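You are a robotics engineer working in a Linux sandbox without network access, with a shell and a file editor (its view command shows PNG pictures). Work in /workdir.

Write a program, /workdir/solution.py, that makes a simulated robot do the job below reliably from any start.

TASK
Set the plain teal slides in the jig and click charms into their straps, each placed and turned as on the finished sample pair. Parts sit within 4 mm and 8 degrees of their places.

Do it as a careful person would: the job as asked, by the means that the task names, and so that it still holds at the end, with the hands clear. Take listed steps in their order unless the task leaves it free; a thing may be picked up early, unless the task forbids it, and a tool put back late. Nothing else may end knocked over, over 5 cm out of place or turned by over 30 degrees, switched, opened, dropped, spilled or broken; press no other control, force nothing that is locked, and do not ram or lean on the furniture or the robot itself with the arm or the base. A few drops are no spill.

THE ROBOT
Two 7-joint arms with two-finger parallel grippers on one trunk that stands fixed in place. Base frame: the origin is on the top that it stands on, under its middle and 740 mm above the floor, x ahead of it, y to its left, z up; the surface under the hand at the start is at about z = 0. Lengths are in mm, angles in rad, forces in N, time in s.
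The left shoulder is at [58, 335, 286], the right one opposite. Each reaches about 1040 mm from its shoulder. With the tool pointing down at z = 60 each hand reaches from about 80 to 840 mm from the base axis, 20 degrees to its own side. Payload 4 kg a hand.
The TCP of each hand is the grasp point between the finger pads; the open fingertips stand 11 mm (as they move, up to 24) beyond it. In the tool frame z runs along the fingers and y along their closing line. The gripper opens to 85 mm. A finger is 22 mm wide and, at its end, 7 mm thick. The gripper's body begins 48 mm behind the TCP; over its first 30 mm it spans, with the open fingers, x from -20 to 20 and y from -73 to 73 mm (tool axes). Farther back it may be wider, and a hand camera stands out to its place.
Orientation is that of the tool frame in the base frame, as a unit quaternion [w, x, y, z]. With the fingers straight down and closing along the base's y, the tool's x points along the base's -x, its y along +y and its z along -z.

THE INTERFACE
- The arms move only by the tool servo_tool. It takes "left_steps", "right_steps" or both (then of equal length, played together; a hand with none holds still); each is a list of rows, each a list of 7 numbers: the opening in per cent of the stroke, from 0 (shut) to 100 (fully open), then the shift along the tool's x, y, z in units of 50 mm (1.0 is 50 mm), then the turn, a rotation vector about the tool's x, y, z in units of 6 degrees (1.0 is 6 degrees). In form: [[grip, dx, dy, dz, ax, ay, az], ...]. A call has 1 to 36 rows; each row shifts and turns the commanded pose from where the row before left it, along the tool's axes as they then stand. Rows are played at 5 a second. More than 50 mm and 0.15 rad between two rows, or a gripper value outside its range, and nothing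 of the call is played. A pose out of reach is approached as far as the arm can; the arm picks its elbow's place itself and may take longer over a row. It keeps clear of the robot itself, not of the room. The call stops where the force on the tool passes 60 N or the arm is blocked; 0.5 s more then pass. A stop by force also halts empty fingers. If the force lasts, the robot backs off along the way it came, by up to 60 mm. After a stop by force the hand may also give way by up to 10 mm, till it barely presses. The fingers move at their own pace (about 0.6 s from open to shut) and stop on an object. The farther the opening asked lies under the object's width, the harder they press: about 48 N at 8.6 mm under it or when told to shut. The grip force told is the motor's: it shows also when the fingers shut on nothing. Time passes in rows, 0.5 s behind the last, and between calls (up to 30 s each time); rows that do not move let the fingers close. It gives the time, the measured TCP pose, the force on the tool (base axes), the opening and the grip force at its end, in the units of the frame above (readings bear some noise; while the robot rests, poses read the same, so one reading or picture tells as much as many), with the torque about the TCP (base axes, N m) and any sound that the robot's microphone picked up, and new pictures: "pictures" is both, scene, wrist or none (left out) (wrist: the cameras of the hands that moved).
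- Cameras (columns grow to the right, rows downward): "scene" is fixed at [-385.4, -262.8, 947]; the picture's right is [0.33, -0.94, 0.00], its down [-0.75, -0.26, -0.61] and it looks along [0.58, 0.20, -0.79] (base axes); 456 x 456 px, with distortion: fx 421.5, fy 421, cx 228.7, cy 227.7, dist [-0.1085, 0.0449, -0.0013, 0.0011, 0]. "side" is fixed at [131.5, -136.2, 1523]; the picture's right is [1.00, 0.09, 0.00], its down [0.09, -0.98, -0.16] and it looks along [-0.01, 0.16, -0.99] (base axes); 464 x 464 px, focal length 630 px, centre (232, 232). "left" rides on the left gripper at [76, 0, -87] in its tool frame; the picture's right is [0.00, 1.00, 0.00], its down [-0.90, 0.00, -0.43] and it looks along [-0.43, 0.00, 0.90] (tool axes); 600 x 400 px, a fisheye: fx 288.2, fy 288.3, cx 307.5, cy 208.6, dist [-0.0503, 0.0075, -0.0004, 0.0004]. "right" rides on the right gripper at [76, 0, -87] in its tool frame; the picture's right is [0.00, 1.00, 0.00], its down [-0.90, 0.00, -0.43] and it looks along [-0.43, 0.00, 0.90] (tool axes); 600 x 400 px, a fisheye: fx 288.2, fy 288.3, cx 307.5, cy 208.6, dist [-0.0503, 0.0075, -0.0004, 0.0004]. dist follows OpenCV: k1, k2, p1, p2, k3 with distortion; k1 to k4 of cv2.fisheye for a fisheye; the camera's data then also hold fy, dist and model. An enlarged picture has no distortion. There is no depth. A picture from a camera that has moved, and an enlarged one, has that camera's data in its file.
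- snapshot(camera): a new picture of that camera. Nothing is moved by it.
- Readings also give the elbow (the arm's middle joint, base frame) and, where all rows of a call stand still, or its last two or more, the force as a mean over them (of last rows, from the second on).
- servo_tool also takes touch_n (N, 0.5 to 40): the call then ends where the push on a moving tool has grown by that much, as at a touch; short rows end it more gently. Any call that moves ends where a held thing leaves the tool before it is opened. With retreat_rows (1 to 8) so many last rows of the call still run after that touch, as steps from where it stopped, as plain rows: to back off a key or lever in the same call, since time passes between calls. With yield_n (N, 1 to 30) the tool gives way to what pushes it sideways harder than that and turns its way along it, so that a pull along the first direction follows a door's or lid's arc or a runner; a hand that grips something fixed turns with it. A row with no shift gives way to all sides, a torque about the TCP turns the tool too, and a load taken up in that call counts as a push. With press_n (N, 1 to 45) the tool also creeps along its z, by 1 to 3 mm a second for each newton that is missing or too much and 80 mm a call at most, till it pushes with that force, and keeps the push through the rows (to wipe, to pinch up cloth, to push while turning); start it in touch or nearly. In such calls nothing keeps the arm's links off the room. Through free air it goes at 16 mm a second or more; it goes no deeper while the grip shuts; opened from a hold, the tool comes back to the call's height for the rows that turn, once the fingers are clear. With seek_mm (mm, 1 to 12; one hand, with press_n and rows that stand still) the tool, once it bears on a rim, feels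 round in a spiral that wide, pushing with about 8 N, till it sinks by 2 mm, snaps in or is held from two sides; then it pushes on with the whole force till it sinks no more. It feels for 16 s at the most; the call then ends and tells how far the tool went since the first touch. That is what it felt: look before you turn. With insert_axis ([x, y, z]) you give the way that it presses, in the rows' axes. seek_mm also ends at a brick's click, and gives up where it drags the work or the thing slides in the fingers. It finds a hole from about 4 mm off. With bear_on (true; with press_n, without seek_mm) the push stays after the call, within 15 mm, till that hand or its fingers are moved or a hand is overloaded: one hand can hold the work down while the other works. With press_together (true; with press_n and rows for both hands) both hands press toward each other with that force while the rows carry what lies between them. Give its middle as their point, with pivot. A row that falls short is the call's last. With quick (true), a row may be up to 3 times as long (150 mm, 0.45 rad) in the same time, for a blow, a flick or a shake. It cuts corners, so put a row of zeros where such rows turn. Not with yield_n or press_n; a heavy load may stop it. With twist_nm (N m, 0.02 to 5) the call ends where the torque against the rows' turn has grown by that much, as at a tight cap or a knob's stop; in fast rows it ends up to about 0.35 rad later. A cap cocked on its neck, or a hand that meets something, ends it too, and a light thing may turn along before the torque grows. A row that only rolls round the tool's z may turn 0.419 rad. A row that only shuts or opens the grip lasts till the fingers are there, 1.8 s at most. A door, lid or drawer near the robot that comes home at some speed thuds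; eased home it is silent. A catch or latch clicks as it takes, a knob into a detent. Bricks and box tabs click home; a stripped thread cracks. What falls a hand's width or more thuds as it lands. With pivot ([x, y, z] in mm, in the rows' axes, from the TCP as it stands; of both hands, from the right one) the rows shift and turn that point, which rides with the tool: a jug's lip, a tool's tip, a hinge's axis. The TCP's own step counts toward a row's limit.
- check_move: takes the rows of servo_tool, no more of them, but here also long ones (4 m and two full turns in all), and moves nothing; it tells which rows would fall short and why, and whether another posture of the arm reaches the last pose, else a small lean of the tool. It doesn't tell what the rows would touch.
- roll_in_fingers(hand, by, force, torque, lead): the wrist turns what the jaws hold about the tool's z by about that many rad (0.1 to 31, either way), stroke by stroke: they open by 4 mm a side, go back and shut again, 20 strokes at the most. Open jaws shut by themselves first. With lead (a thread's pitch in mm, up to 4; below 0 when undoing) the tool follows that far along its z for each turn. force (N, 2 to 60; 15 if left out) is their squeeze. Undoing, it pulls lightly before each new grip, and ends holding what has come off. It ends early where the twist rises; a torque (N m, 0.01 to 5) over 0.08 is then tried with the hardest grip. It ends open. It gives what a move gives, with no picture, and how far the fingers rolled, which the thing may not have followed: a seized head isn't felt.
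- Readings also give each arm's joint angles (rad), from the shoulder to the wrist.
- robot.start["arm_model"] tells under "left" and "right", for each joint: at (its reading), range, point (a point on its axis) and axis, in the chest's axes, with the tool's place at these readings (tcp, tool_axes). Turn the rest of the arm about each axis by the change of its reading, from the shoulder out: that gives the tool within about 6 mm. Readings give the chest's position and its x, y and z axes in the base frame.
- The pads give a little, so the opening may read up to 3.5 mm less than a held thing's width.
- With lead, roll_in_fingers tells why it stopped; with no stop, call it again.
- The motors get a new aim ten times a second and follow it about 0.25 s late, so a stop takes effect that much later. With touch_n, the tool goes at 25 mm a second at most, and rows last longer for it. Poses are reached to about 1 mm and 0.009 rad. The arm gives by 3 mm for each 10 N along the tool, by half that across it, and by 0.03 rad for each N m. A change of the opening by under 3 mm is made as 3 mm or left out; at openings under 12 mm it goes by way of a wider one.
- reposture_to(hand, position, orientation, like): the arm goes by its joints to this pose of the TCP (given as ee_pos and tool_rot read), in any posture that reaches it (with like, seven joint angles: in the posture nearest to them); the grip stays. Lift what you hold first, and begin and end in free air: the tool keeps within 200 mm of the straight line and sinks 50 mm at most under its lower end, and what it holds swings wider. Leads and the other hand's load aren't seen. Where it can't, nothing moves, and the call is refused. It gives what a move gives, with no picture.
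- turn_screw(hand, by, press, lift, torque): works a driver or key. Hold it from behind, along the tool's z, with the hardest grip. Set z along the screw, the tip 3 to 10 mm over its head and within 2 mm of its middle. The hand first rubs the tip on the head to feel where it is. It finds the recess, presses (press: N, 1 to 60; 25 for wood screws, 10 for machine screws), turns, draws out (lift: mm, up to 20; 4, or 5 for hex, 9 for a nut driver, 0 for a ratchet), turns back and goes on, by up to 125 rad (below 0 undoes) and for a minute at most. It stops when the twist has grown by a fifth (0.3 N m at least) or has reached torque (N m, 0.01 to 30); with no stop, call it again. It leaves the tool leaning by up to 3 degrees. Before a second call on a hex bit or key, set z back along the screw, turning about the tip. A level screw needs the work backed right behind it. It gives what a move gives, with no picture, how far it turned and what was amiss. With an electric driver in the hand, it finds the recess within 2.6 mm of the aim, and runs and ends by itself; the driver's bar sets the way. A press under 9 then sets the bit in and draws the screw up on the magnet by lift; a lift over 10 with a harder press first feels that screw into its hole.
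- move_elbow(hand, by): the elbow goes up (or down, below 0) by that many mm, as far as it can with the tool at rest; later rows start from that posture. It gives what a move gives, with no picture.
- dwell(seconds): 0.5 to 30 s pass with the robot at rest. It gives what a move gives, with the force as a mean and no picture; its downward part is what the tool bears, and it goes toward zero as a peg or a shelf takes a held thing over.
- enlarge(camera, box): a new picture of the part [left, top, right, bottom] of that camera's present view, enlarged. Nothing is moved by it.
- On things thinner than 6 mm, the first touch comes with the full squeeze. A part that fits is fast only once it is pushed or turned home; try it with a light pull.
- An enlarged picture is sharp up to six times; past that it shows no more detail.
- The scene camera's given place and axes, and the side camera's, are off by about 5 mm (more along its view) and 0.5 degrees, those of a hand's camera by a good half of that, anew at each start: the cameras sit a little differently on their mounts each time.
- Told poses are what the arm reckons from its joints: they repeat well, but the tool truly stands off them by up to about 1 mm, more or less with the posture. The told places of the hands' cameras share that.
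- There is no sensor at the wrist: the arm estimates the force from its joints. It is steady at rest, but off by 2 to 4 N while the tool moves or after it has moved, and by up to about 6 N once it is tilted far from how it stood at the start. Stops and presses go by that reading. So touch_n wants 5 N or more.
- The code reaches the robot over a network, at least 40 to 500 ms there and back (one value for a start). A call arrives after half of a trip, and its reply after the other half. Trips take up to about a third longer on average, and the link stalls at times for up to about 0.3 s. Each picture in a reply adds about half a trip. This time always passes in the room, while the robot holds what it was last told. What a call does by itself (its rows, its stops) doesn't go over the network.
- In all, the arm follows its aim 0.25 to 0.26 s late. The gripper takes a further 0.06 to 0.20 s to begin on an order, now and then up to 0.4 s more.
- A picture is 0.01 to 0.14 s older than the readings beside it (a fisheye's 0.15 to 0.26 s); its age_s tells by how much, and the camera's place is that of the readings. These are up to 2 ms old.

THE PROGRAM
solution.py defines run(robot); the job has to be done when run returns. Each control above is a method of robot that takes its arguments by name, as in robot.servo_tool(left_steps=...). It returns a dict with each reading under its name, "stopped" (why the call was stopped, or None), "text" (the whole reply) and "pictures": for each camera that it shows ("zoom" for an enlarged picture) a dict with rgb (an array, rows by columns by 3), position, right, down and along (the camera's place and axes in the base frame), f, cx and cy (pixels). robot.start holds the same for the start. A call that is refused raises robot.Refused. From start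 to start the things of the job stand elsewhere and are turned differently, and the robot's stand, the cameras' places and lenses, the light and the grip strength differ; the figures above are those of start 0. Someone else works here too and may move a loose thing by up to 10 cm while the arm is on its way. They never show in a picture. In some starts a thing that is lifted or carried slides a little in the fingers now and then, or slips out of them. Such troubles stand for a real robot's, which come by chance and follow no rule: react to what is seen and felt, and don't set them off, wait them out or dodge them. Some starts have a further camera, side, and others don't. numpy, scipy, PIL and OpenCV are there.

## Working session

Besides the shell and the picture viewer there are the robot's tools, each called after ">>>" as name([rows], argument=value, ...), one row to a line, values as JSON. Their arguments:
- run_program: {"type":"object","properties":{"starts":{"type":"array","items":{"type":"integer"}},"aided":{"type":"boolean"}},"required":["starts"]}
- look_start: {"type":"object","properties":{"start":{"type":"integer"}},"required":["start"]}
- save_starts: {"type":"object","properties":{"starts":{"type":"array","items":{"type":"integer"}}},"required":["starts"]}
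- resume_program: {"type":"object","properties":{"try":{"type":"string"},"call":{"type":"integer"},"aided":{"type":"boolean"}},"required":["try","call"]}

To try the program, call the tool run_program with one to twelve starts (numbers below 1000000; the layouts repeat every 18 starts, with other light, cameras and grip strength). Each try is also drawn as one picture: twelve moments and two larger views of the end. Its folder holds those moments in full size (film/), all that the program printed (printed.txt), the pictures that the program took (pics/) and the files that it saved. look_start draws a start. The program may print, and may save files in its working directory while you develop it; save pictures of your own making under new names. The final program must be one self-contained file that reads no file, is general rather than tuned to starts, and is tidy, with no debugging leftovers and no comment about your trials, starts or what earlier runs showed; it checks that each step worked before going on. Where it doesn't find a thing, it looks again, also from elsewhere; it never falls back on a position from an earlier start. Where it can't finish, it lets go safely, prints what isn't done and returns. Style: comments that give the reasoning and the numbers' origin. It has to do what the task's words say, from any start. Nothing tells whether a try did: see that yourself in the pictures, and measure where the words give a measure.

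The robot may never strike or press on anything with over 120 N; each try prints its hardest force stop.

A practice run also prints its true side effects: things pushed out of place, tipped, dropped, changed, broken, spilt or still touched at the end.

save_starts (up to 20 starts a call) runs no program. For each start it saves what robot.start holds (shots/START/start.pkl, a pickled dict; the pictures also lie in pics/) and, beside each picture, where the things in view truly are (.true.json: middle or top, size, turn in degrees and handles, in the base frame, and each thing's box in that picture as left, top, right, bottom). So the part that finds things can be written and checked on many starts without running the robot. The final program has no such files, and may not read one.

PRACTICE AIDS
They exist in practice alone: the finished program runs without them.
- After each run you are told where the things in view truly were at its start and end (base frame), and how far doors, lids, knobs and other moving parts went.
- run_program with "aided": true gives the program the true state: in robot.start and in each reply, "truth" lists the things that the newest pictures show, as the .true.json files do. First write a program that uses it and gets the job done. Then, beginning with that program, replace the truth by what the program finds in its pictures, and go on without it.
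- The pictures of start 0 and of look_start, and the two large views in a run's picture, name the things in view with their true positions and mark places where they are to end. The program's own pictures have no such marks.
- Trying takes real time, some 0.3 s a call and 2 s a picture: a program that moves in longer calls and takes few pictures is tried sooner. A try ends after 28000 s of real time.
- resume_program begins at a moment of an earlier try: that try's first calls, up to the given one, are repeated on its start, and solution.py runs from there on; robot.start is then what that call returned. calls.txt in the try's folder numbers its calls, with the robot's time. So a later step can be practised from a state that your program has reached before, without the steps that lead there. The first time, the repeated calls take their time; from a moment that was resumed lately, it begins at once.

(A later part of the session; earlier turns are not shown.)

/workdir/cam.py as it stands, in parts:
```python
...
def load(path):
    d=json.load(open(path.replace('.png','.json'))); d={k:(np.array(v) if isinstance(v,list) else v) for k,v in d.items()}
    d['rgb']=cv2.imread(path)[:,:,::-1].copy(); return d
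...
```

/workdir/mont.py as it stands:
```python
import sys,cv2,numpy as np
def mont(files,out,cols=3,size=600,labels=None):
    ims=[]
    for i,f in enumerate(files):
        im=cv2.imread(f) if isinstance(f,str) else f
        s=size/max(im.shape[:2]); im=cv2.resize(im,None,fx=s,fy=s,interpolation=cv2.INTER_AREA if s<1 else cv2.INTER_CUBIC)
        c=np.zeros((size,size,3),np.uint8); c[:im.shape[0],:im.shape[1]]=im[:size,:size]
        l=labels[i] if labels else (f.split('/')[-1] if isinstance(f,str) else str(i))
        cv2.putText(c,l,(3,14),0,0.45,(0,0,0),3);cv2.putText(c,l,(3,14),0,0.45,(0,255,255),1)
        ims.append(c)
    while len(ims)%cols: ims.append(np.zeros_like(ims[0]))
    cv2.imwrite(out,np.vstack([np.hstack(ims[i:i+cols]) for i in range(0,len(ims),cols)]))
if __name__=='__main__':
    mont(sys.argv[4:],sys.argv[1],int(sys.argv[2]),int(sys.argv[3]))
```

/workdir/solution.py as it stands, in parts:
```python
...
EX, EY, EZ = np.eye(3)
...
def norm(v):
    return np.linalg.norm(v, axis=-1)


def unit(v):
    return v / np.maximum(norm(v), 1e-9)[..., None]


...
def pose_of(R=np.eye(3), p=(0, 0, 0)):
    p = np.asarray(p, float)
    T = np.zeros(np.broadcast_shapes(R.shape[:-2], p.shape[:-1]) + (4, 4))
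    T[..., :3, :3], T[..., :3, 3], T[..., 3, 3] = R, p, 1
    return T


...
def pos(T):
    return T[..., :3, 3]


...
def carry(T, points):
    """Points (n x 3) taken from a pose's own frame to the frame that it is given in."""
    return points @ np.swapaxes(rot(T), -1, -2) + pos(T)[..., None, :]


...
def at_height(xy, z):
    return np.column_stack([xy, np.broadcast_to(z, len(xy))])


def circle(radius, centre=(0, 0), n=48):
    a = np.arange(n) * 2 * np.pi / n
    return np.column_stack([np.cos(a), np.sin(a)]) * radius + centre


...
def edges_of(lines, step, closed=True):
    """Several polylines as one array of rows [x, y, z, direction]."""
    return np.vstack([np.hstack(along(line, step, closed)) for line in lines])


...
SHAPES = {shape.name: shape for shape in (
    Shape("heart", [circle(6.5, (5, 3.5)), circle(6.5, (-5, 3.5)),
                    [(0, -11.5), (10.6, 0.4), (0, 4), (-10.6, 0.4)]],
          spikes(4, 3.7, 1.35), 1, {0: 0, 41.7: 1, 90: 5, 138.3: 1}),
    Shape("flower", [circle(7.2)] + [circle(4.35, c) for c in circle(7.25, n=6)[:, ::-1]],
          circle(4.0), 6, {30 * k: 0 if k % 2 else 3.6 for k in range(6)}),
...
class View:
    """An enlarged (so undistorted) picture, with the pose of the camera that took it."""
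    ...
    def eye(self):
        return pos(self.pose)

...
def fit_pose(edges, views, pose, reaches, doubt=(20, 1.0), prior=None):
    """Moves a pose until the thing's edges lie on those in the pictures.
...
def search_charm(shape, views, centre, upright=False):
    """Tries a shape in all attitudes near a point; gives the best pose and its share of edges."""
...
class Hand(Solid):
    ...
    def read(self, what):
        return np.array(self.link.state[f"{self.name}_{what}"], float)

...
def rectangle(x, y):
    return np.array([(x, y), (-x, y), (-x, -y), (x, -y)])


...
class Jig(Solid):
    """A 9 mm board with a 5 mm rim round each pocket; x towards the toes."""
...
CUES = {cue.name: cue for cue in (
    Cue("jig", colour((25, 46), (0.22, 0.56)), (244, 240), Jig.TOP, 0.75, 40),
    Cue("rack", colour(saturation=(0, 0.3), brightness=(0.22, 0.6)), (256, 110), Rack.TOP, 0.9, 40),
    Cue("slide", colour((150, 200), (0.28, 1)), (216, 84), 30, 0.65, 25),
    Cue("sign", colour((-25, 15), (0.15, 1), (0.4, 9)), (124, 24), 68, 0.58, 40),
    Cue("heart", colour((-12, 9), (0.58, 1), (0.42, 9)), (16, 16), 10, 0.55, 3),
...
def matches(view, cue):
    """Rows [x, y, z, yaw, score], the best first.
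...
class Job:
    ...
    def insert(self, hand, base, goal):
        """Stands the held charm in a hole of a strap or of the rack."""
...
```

```bash
cd /workdir && cat > dev/w.py <<'E'
"""python dev/w.py runs/X cols size first_call last_call [step]: montage of kept views, with fitted edges"""
import sys,pickle,cv2,numpy as np
sys.path.insert(0,'/workdir')
from mont import mont
vs=pickle.load(open(sys.argv[1]+'/views.pkl','rb')); a,b=int(sys.argv[4]),int(sys.argv[5])
by={}
for v in vs:
    if a<=v['call']<=b: by[v['call']]=v
ims=[];tags=[]
for c,v in by.items():
    im=np.ascontiguousarray(cv2.imdecode(v['rgb'],1)[:,:,::-1])
    if v['e'] is not None and len(v['e']):
        P=v['e'][:,:3]@v['pose'][:3,:3].T+v['pose'][:3,3]; L=(P-v['cam'][:3,3])@v['cam'][:3,:3]
        for u in L[:,:2]/L[:,2:]*v['f']+v['c']:
            if np.abs(u).max()<3000: cv2.circle(im,(int(u[0]*16),int(u[1]*16)),22,(255,0,255),-1,cv2.LINE_AA,4)
    ims.append(im); tags.append(str(c))
mont(ims,'/tmp/a.png',int(sys.argv[2]),int(sys.argv[3]),tags)
E
ls -la runs/017_start0 | head; python dev/w.py runs/017_start0 3 500 0 33
cat > dev/rv.py <<'E'
def run_views(path):
    out={}
    for v in pickle.load(open(path+'/views.pkl','rb')):
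        w=View.__new__(View); w.rgb=cv2.imdecode(v['rgb'],1).astype(np.float32); w.f,w.centre,w.pose=v['f'],v['c'],v['cam']; out[v['call']]=w
    return out
E
cat > /tmp/t5.py <<'E'
exec(open('/workdir/solution.py').read()); exec(open('/workdir/dev/rv.py').read())
W=run_views('/workdir/runs/017_start0')
np.set_printoptions(precision=2)
for c in (13,16,27,30,33):
    out=[]
    for r in matches(W[c],CUES['sign']):
        if all(norm(r[:2]-o[:2])>40 for o in out): out.append(r)
    print(c,[np.round(o[[0,1,3,4]],2).tolist() for o in out[:7]])
E
python /tmp/t5.py
```

```text
total 26936
drwxr-xr-x  4 agent agent     4096 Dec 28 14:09 .
drwxr-xr-x 29 agent agent     4096 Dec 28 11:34 ..
-rw-r--r--  1 agent agent    54000 Jan  1  1970 calls.txt
drwxr-xr-x  2 agent agent     4096 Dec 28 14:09 film
-rw-r--r--  1 agent agent  1030353 Jan  1  1970 film.png
drwxr-xr-x  2 agent agent    36864 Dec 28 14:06 pics
-rw-r--r--  1 agent agent    92642 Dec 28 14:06 printed.txt
-rw-r--r--  1 agent agent    93796 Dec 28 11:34 solution.py
-rw-r--r--  1 agent agent 26246855 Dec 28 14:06 views.pkl
13 [[500.0, -60.0, 3.04, 1.36], [580.0, -172.0, 1.57, 1.13], [544.0, -60.0, 3.04, 1.08], [588.0, -60.0, 0.1, 1.03], [496.0, 120.0, 0.1, 1.01], [452.0, -8.0, 1.57, 0.98], [452.0, 68.0, 1.57, 0.98]]
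16 [[448.0, 0.0, 1.57, 0.98], [448.0, 72.0, 1.57, 0.98], [488.0, 36.0, 0.21, 0.91], [448.0, 120.0, 0.21, 0.67], [492.0, 128.0, 0.21, 0.66], [448.0, -44.0, 1.78, 0.6], [528.0, 40.0, 0.1, 0.49]]
27 [[532.0, -48.0, 3.04, 1.14], [528.0, 36.0, 0.1, 0.94], [488.0, 32.0, 0.1, 0.89], [600.0, -44.0, 0.1, 0.89], [492.0, -44.0, 3.04, 0.85], [644.0, -44.0, 0.21, 0.64], [656.0, 8.0, 1.47, 0.61]]
30 [[540.0, 144.0, 0.1, 1.35], [528.0, 60.0, 0.1, 1.07], [604.0, 144.0, 3.04, 1.01], [500.0, 140.0, 0.1, 0.97], [492.0, 92.0, 1.57, 0.73], [572.0, 68.0, 0.21, 0.71], [488.0, 52.0, 0.21, 0.68]]
33 [[492.0, -72.0, 3.04, 0.8], [452.0, -68.0, 3.04, 0.8], [432.0, -32.0, 1.88, 0.46], [412.0, -76.0, 0.1, 0.39]]
```

View /tmp/a.png

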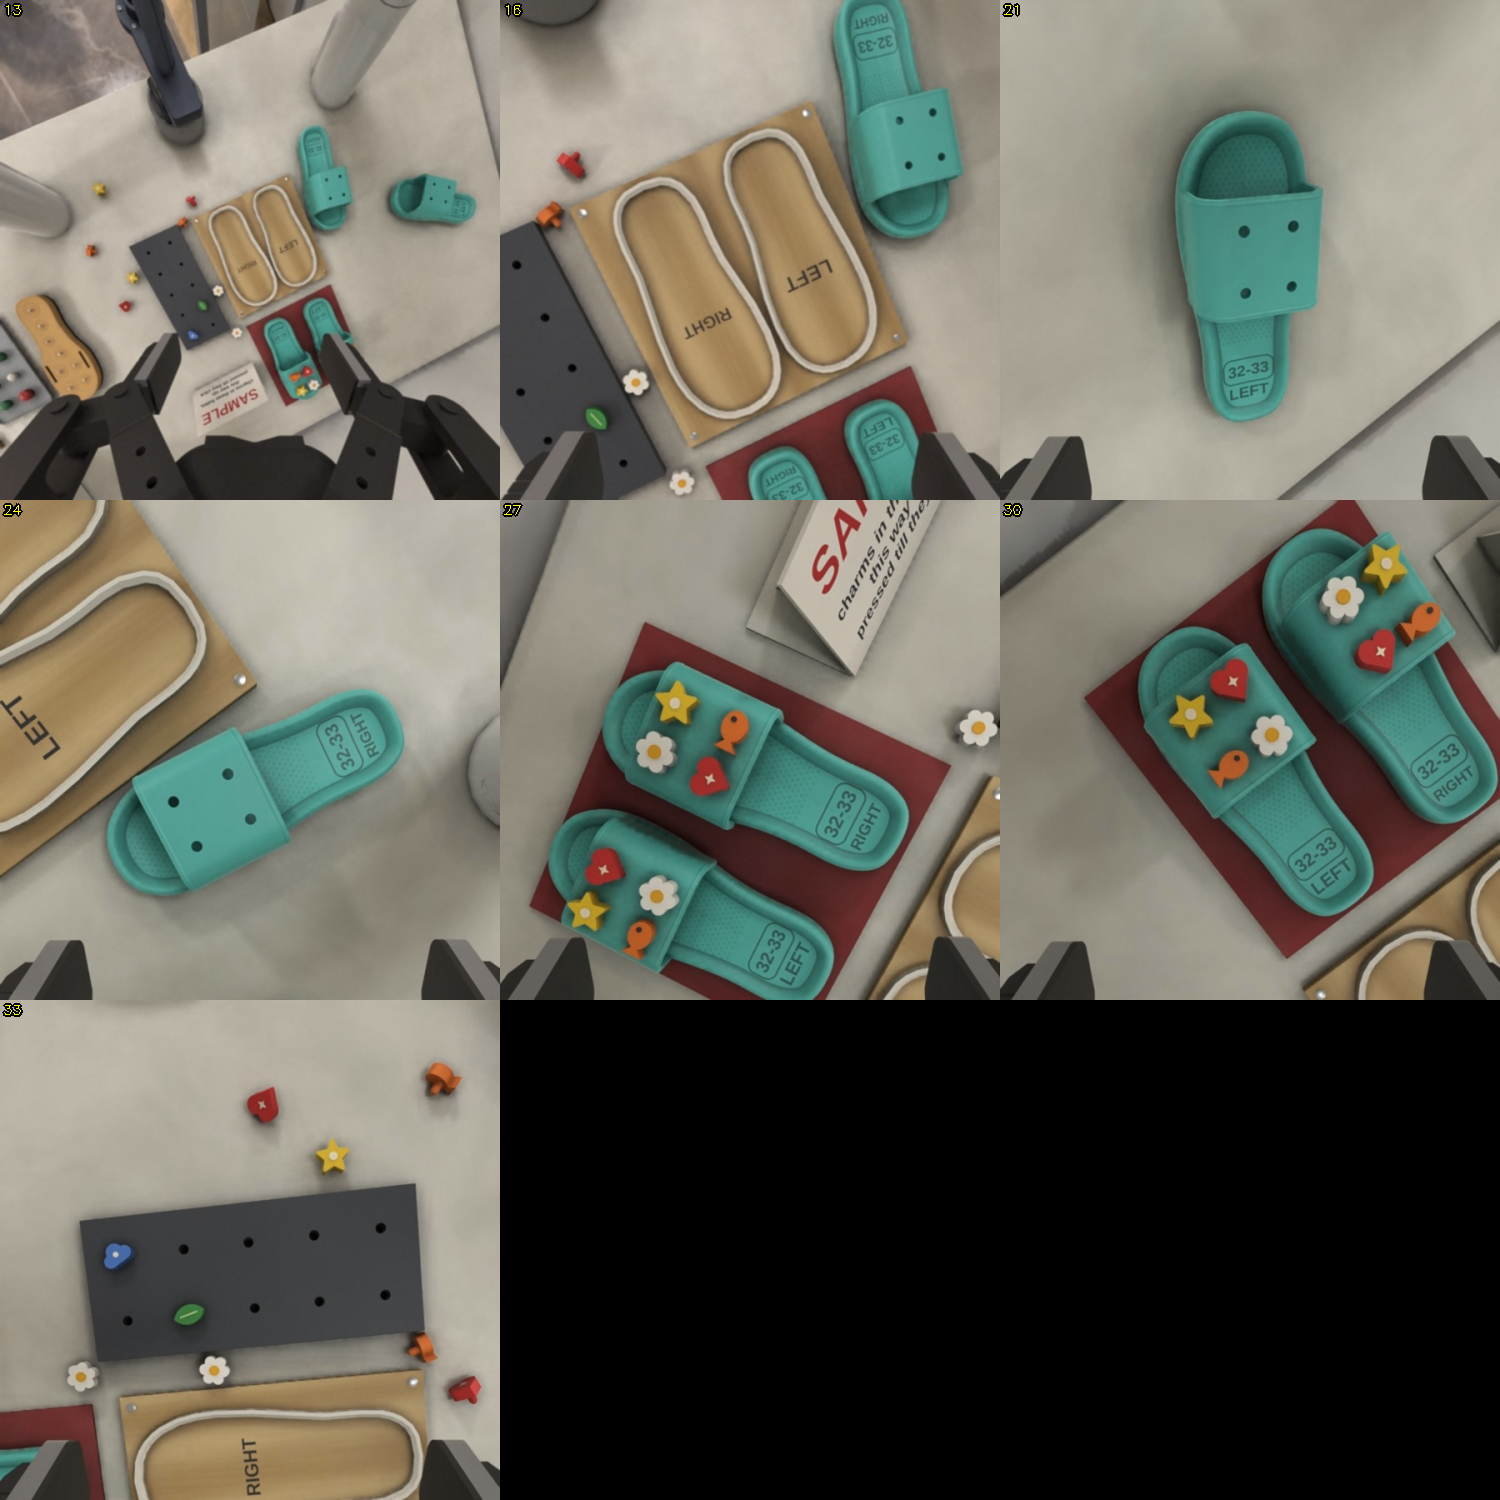

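```bash
cd /workdir && python dev/w.py runs/017_start0 3 500 1478 1514; grep -n -A45 "take right slide" runs/017_start0/printed.txt | cut -c1-170
```

```text
814:2128  5290 take right slide right -0.21 lean 0.0 width 78.0
815-2133  5300 refit right slide [-0.2  0.1 -0.5] [ 0.1  0.  -0.2] 0.94 176
816-2136  5307 shut 0.39850318537740154 55.8
817-2140  5312 refit right slide [-1.6  0.4 -1.1] [-0.3 -0.7 -0.8] 0.36 158
818-2142  5317 seat short 1.4044216457655183
819-2145  5321 refit right slide [ 2.  -0.7  0.6] [-0.2  0.3  0.5] 0.94 176
820-2151  5329 seated [ 2.   1.1 -0.1] [-0.3 -0.3  0.2] 0.659375
821-2151  5329 ===== the heart charm on the right slide
822-2151  5329 plan: direct to right slide
823-2151  5329 take heart charm left 0.7 lean 45.0 width 23.0
824-2158  5348 refit heart charm [ 0.4 -0.1 -0.2] [-0.3 -0.1  0.2] 0.92 156
825-2161  5354 shut 1.2815092555746141 22.2
826-2165  5361 refit heart charm [ 0.3 -0.1  0.1] [-0.4  0.1  0.1] 0.75 135
827-2166  5361 refit right slide [-0.6 -0.2 -0. ] [-0.  -0.2 -0.1] 0.49 109
828-2168  5366 insert short 1.6584447197139889 [-1.1  0.9  5.7]
829-2171  5370 refit heart charm [ 0.4 -0.3 -0.1] [0.6 0.4 0.5] 0.95 156
830-2171  5370 offset 1.2 0.8
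831-2176  5379 press 20 [ 0.8 -0.6 -1.2] [-2.2  2.1 19.6] 0
832-2177  5382   > servo_tool None ['heard: snap']
833-2177  5382 press 28 [ 0.7 -0.5 -2.4] [-4.9  5.  29. ] 1
834-2178  5384 ===== the flower charm on the right slide
835-2178  5384 plan: direct to right slide
836-2178  5384 take flower charm left 1.0 lean 15.0 width 23.2
837-2182  5396 refit flower charm [-0.5  0.   0.1] [ 0.3 -0.4  0.2] 0.92 181
838-2185  5403 shut 0.4499764403477836 23.0
839-2189  5408 refit flower charm [ 0.5 -0.7  0.1] [ 0.6  1.  -0.3] 0.88 170
840-2190  5408 refit right slide [ 0.3  0.1 -0.5] [-0.   0.1  0.1] 0.67 128
841-2192  5414   > servo_tool stopped in row 6 (left hand): the force on the tool changed by as much as was asked; the commanded pose now lies on the row's line, as far a
842-2192  5414 insert short 1.8785026451105067 [-1.1 -0.7  1.9]
843-2195  5418 refit flower charm [ 0.  -0.   0.2] [ 0.5  0.4 -0.4] 0.95 182
844-2195  5418 offset 1.4 0.7
845-2200  5427 press 20 [ 0.9 -0.2 -1.3] [-2.9  2.7 19.9] 0
846-2201  5429   > servo_tool None ['heard: snap']
847-2201  5429 press 28 [ 1.1  0.1 -2.1] [-6.   6.2 28.8] 1
848-2202  5432 ===== the star charm on the right slide
849-2202  5432 plan: direct to right slide
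850-2202  5432 take star charm left 1.89 lean 0.0 width 23.0
851-2206  5467 refit star charm [ 0.1  0.2 -0.2] [ 0.3  0.3 -0.1] 0.97 180
852-2209  5474 shut 0.39600966890510997 22.6
853-2213  5479 refit star charm [ 0.9 -0.1 -0.4] [-0.6  0.6  0.7] 0.81 166
854-2214  5479 refit right slide [0.4 0.3 0. ] [-0.  -0.1  0.1] 0.7 106
855-2216  5484 insert short 1.2939307783102652 [-0.8 -0.3  4.2]
856-2219  5487 refit star charm [ 0.4 -0.3 -0.2] [ 0.2  0.5 -0.2] 0.97 180
857-2219  5487 offset 1.1 0.6
858-2224  5496 press 20 [ 0.9 -0.6 -1.1] [-3.9  4.8 19.3] 0
859-2225  5498   > servo_tool None ['heard: snap']
```

View /tmp/a.png

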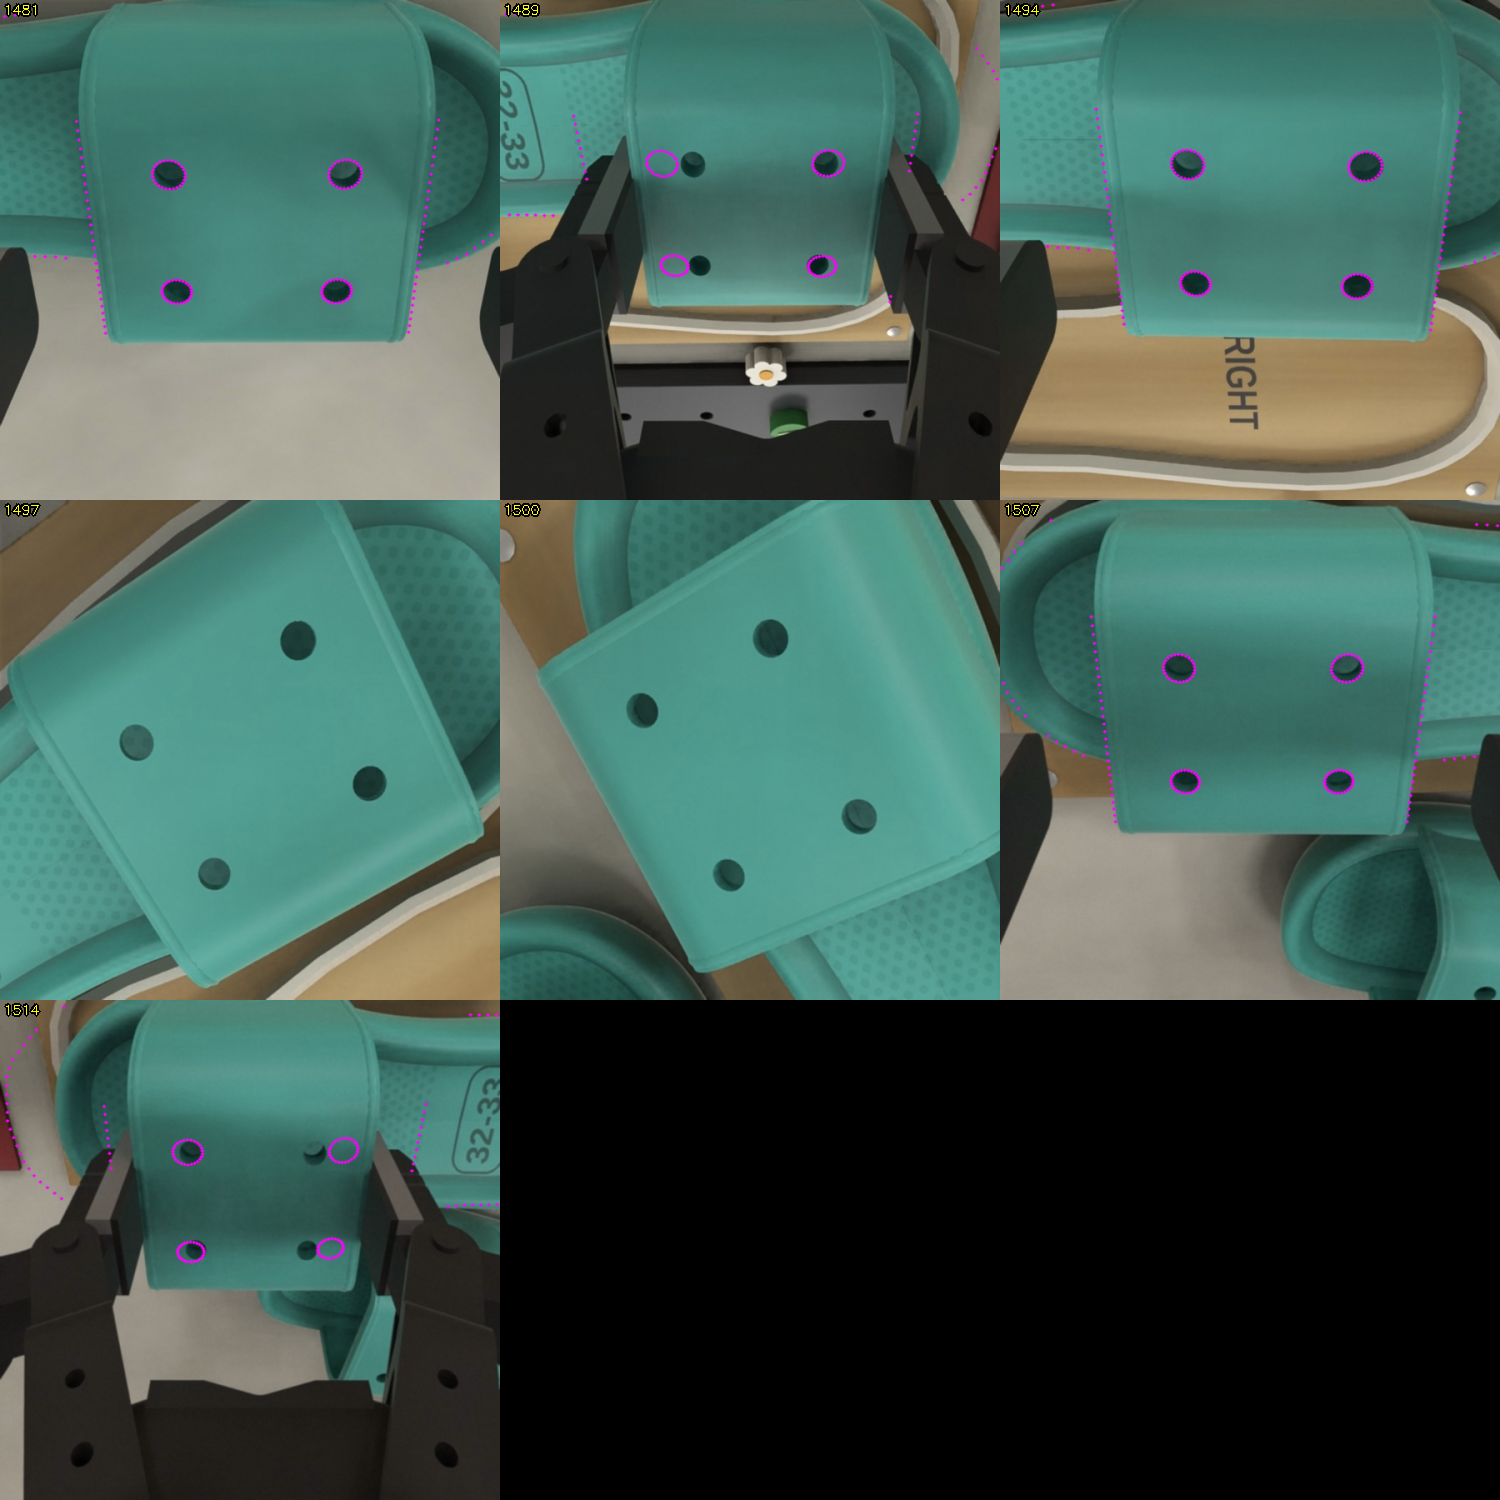

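```bash
cd /workdir && cat > /tmp/t6.py <<'E'
exec(open('/workdir/solution.py').read()); import glob
def V(v): return View(v['pic'],v['pose'])
np.set_printoptions(precision=2)
L=[pickle.load(open(f,'rb')) for f in sorted(glob.glob('/workdir/data/log_007*.pkl'))]
# jig model tuning
for zr,zi,zb,gx,gy,w0,w1 in [(14,14,9,122,120,0,-7),(12,12,9,122,120,0,-7),(11,11,9,122,120,0,-7),(12,12,8,122,120,0,-7),(12,12,9,121.3,119.3,0,-7),(12,12,9,121.3,119.3,-.5,-7),(12,12,9,121.3,119.3,-.5,-7.5),(13,13,9,121.3,119.3,-.7,-7.3)]:
    j=Jig(np.eye(4))
    def rims(l,z): return [r*(1,1,0)+z*EZ for r in j.rims(l)]
    e=edges_of([at_height(rectangle(gx,gy),zb),*rims(w0,zr),*rims(w1,zi)],4); o=[]
    for d in L:
        w=V([v for v in d['views'] if v['tag']=='jig'][0]); T=pose_of(p=d['J'])
        P,sh=fit_pose(lambda *_:e,[w],T,(4,2.5,1.5,1.5),((20,20,.01),(1e-4,1e-4,.2))); P2,_=fit_pose(lambda *_:e,[w],T,(4,2.5,1.5,1.5),((20,20,5),(1e-4,1e-4,.2)))
        o.append([sh,norm(pos(P)-d['J']),P2[2,3]])
    print((zr,zi,zb,gx,gy,w0,w1),np.mean(o,0))
rng=np.random.default_rng(0); t0=time.time(); out=[]
for d in L:
    g={}
    for v in d['views']:
        if 'charm' in v['tag']: g.setdefault((v['tag'].split()[0],tuple(v['p']),v['hand']),[]).append(V(v))
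    for (k,p,h),ws in g.items():
        if k not in SHAPES or len(ws)<2: continue
        q=np.r_[np.array(p[:2])+7*unit(rng.normal(size=2)),10]
        T,sh=search_charm(SHAPES[k],ws[:2],q); out.append((round(float(sh),2),k,round(float(carry(T,SHAPES[k].skin)[:,2].min()),1)))
print(len(out),time.time()-t0); print(sorted(out)[:14]); print(sorted(o[2] for o in out))
E
python /tmp/t6.py
```

```text
(14, 14, 9, 122, 120, 0, -7) [ 0.7   0.74 -2.32]
(12, 12, 9, 122, 120, 0, -7) [ 0.76  0.83 -0.9 ]
(11, 11, 9, 122, 120, 0, -7) [0.73 0.77 0.49]
(12, 12, 8, 122, 120, 0, -7) [ 0.9   0.8  -0.74]
(12, 12, 9, 121.3, 119.3, 0, -7) [ 0.94  0.79 -0.37]
(12, 12, 9, 121.3, 119.3, -0.5, -7) [ 0.95  0.8  -0.21]
(12, 12, 9, 121.3, 119.3, -0.5, -7.5) [0.88 0.83 0.73]
(13, 13, 9, 121.3, 119.3, -0.7, -7.3) [ 0.97  0.81 -0.16]
64 80.45829463005066
[(0.25, 'fish', -6.6), (0.33, 'heart', -12.2), (0.39, 'heart', -5.2), (0.4, 'heart', -2.0), (0.53, 'fish', -15.4), (0.54, 'flower', 0.4), (0.62, 'flower', -0.0), (0.64, 'heart', -1.3), (0.68, 'heart', -0.4), (0.7, 'fish', -0.2), (0.73, 'fish', -6.0), (0.74, 'star', -0.5), (0.75, 'flower', -1.1), (0.76, 'star', -0.6)]
[-15.4, -12.2, -6.6, -6.0, -5.2, -2.0, -1.4, -1.3, -1.2, -1.2, -1.1, -1.1, -1.1, -1.1, -1.1, -1.1, -1.1, -1.0, -1.0, -1.0, -0.9, -0.9, -0.8, -0.7, -0.7, -0.7, -0.7, -0.6, -0.6, -0.6, -0.6, -0.6, -0.5, -0.5, -0.5, -0.4, -0.4, -0.4, -0.4, -0.3, -0.3, -0.2, -0.2, -0.0, 0.0, -0.0, 0.0, 0.1, 0.2, 0.2, 0.3, 0.3, 0.3, 0.3, 0.4, 0.4, 0.4, 0.6, 0.8, 0.8, 0.9, 1.0, 1.0, 4.2]
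```

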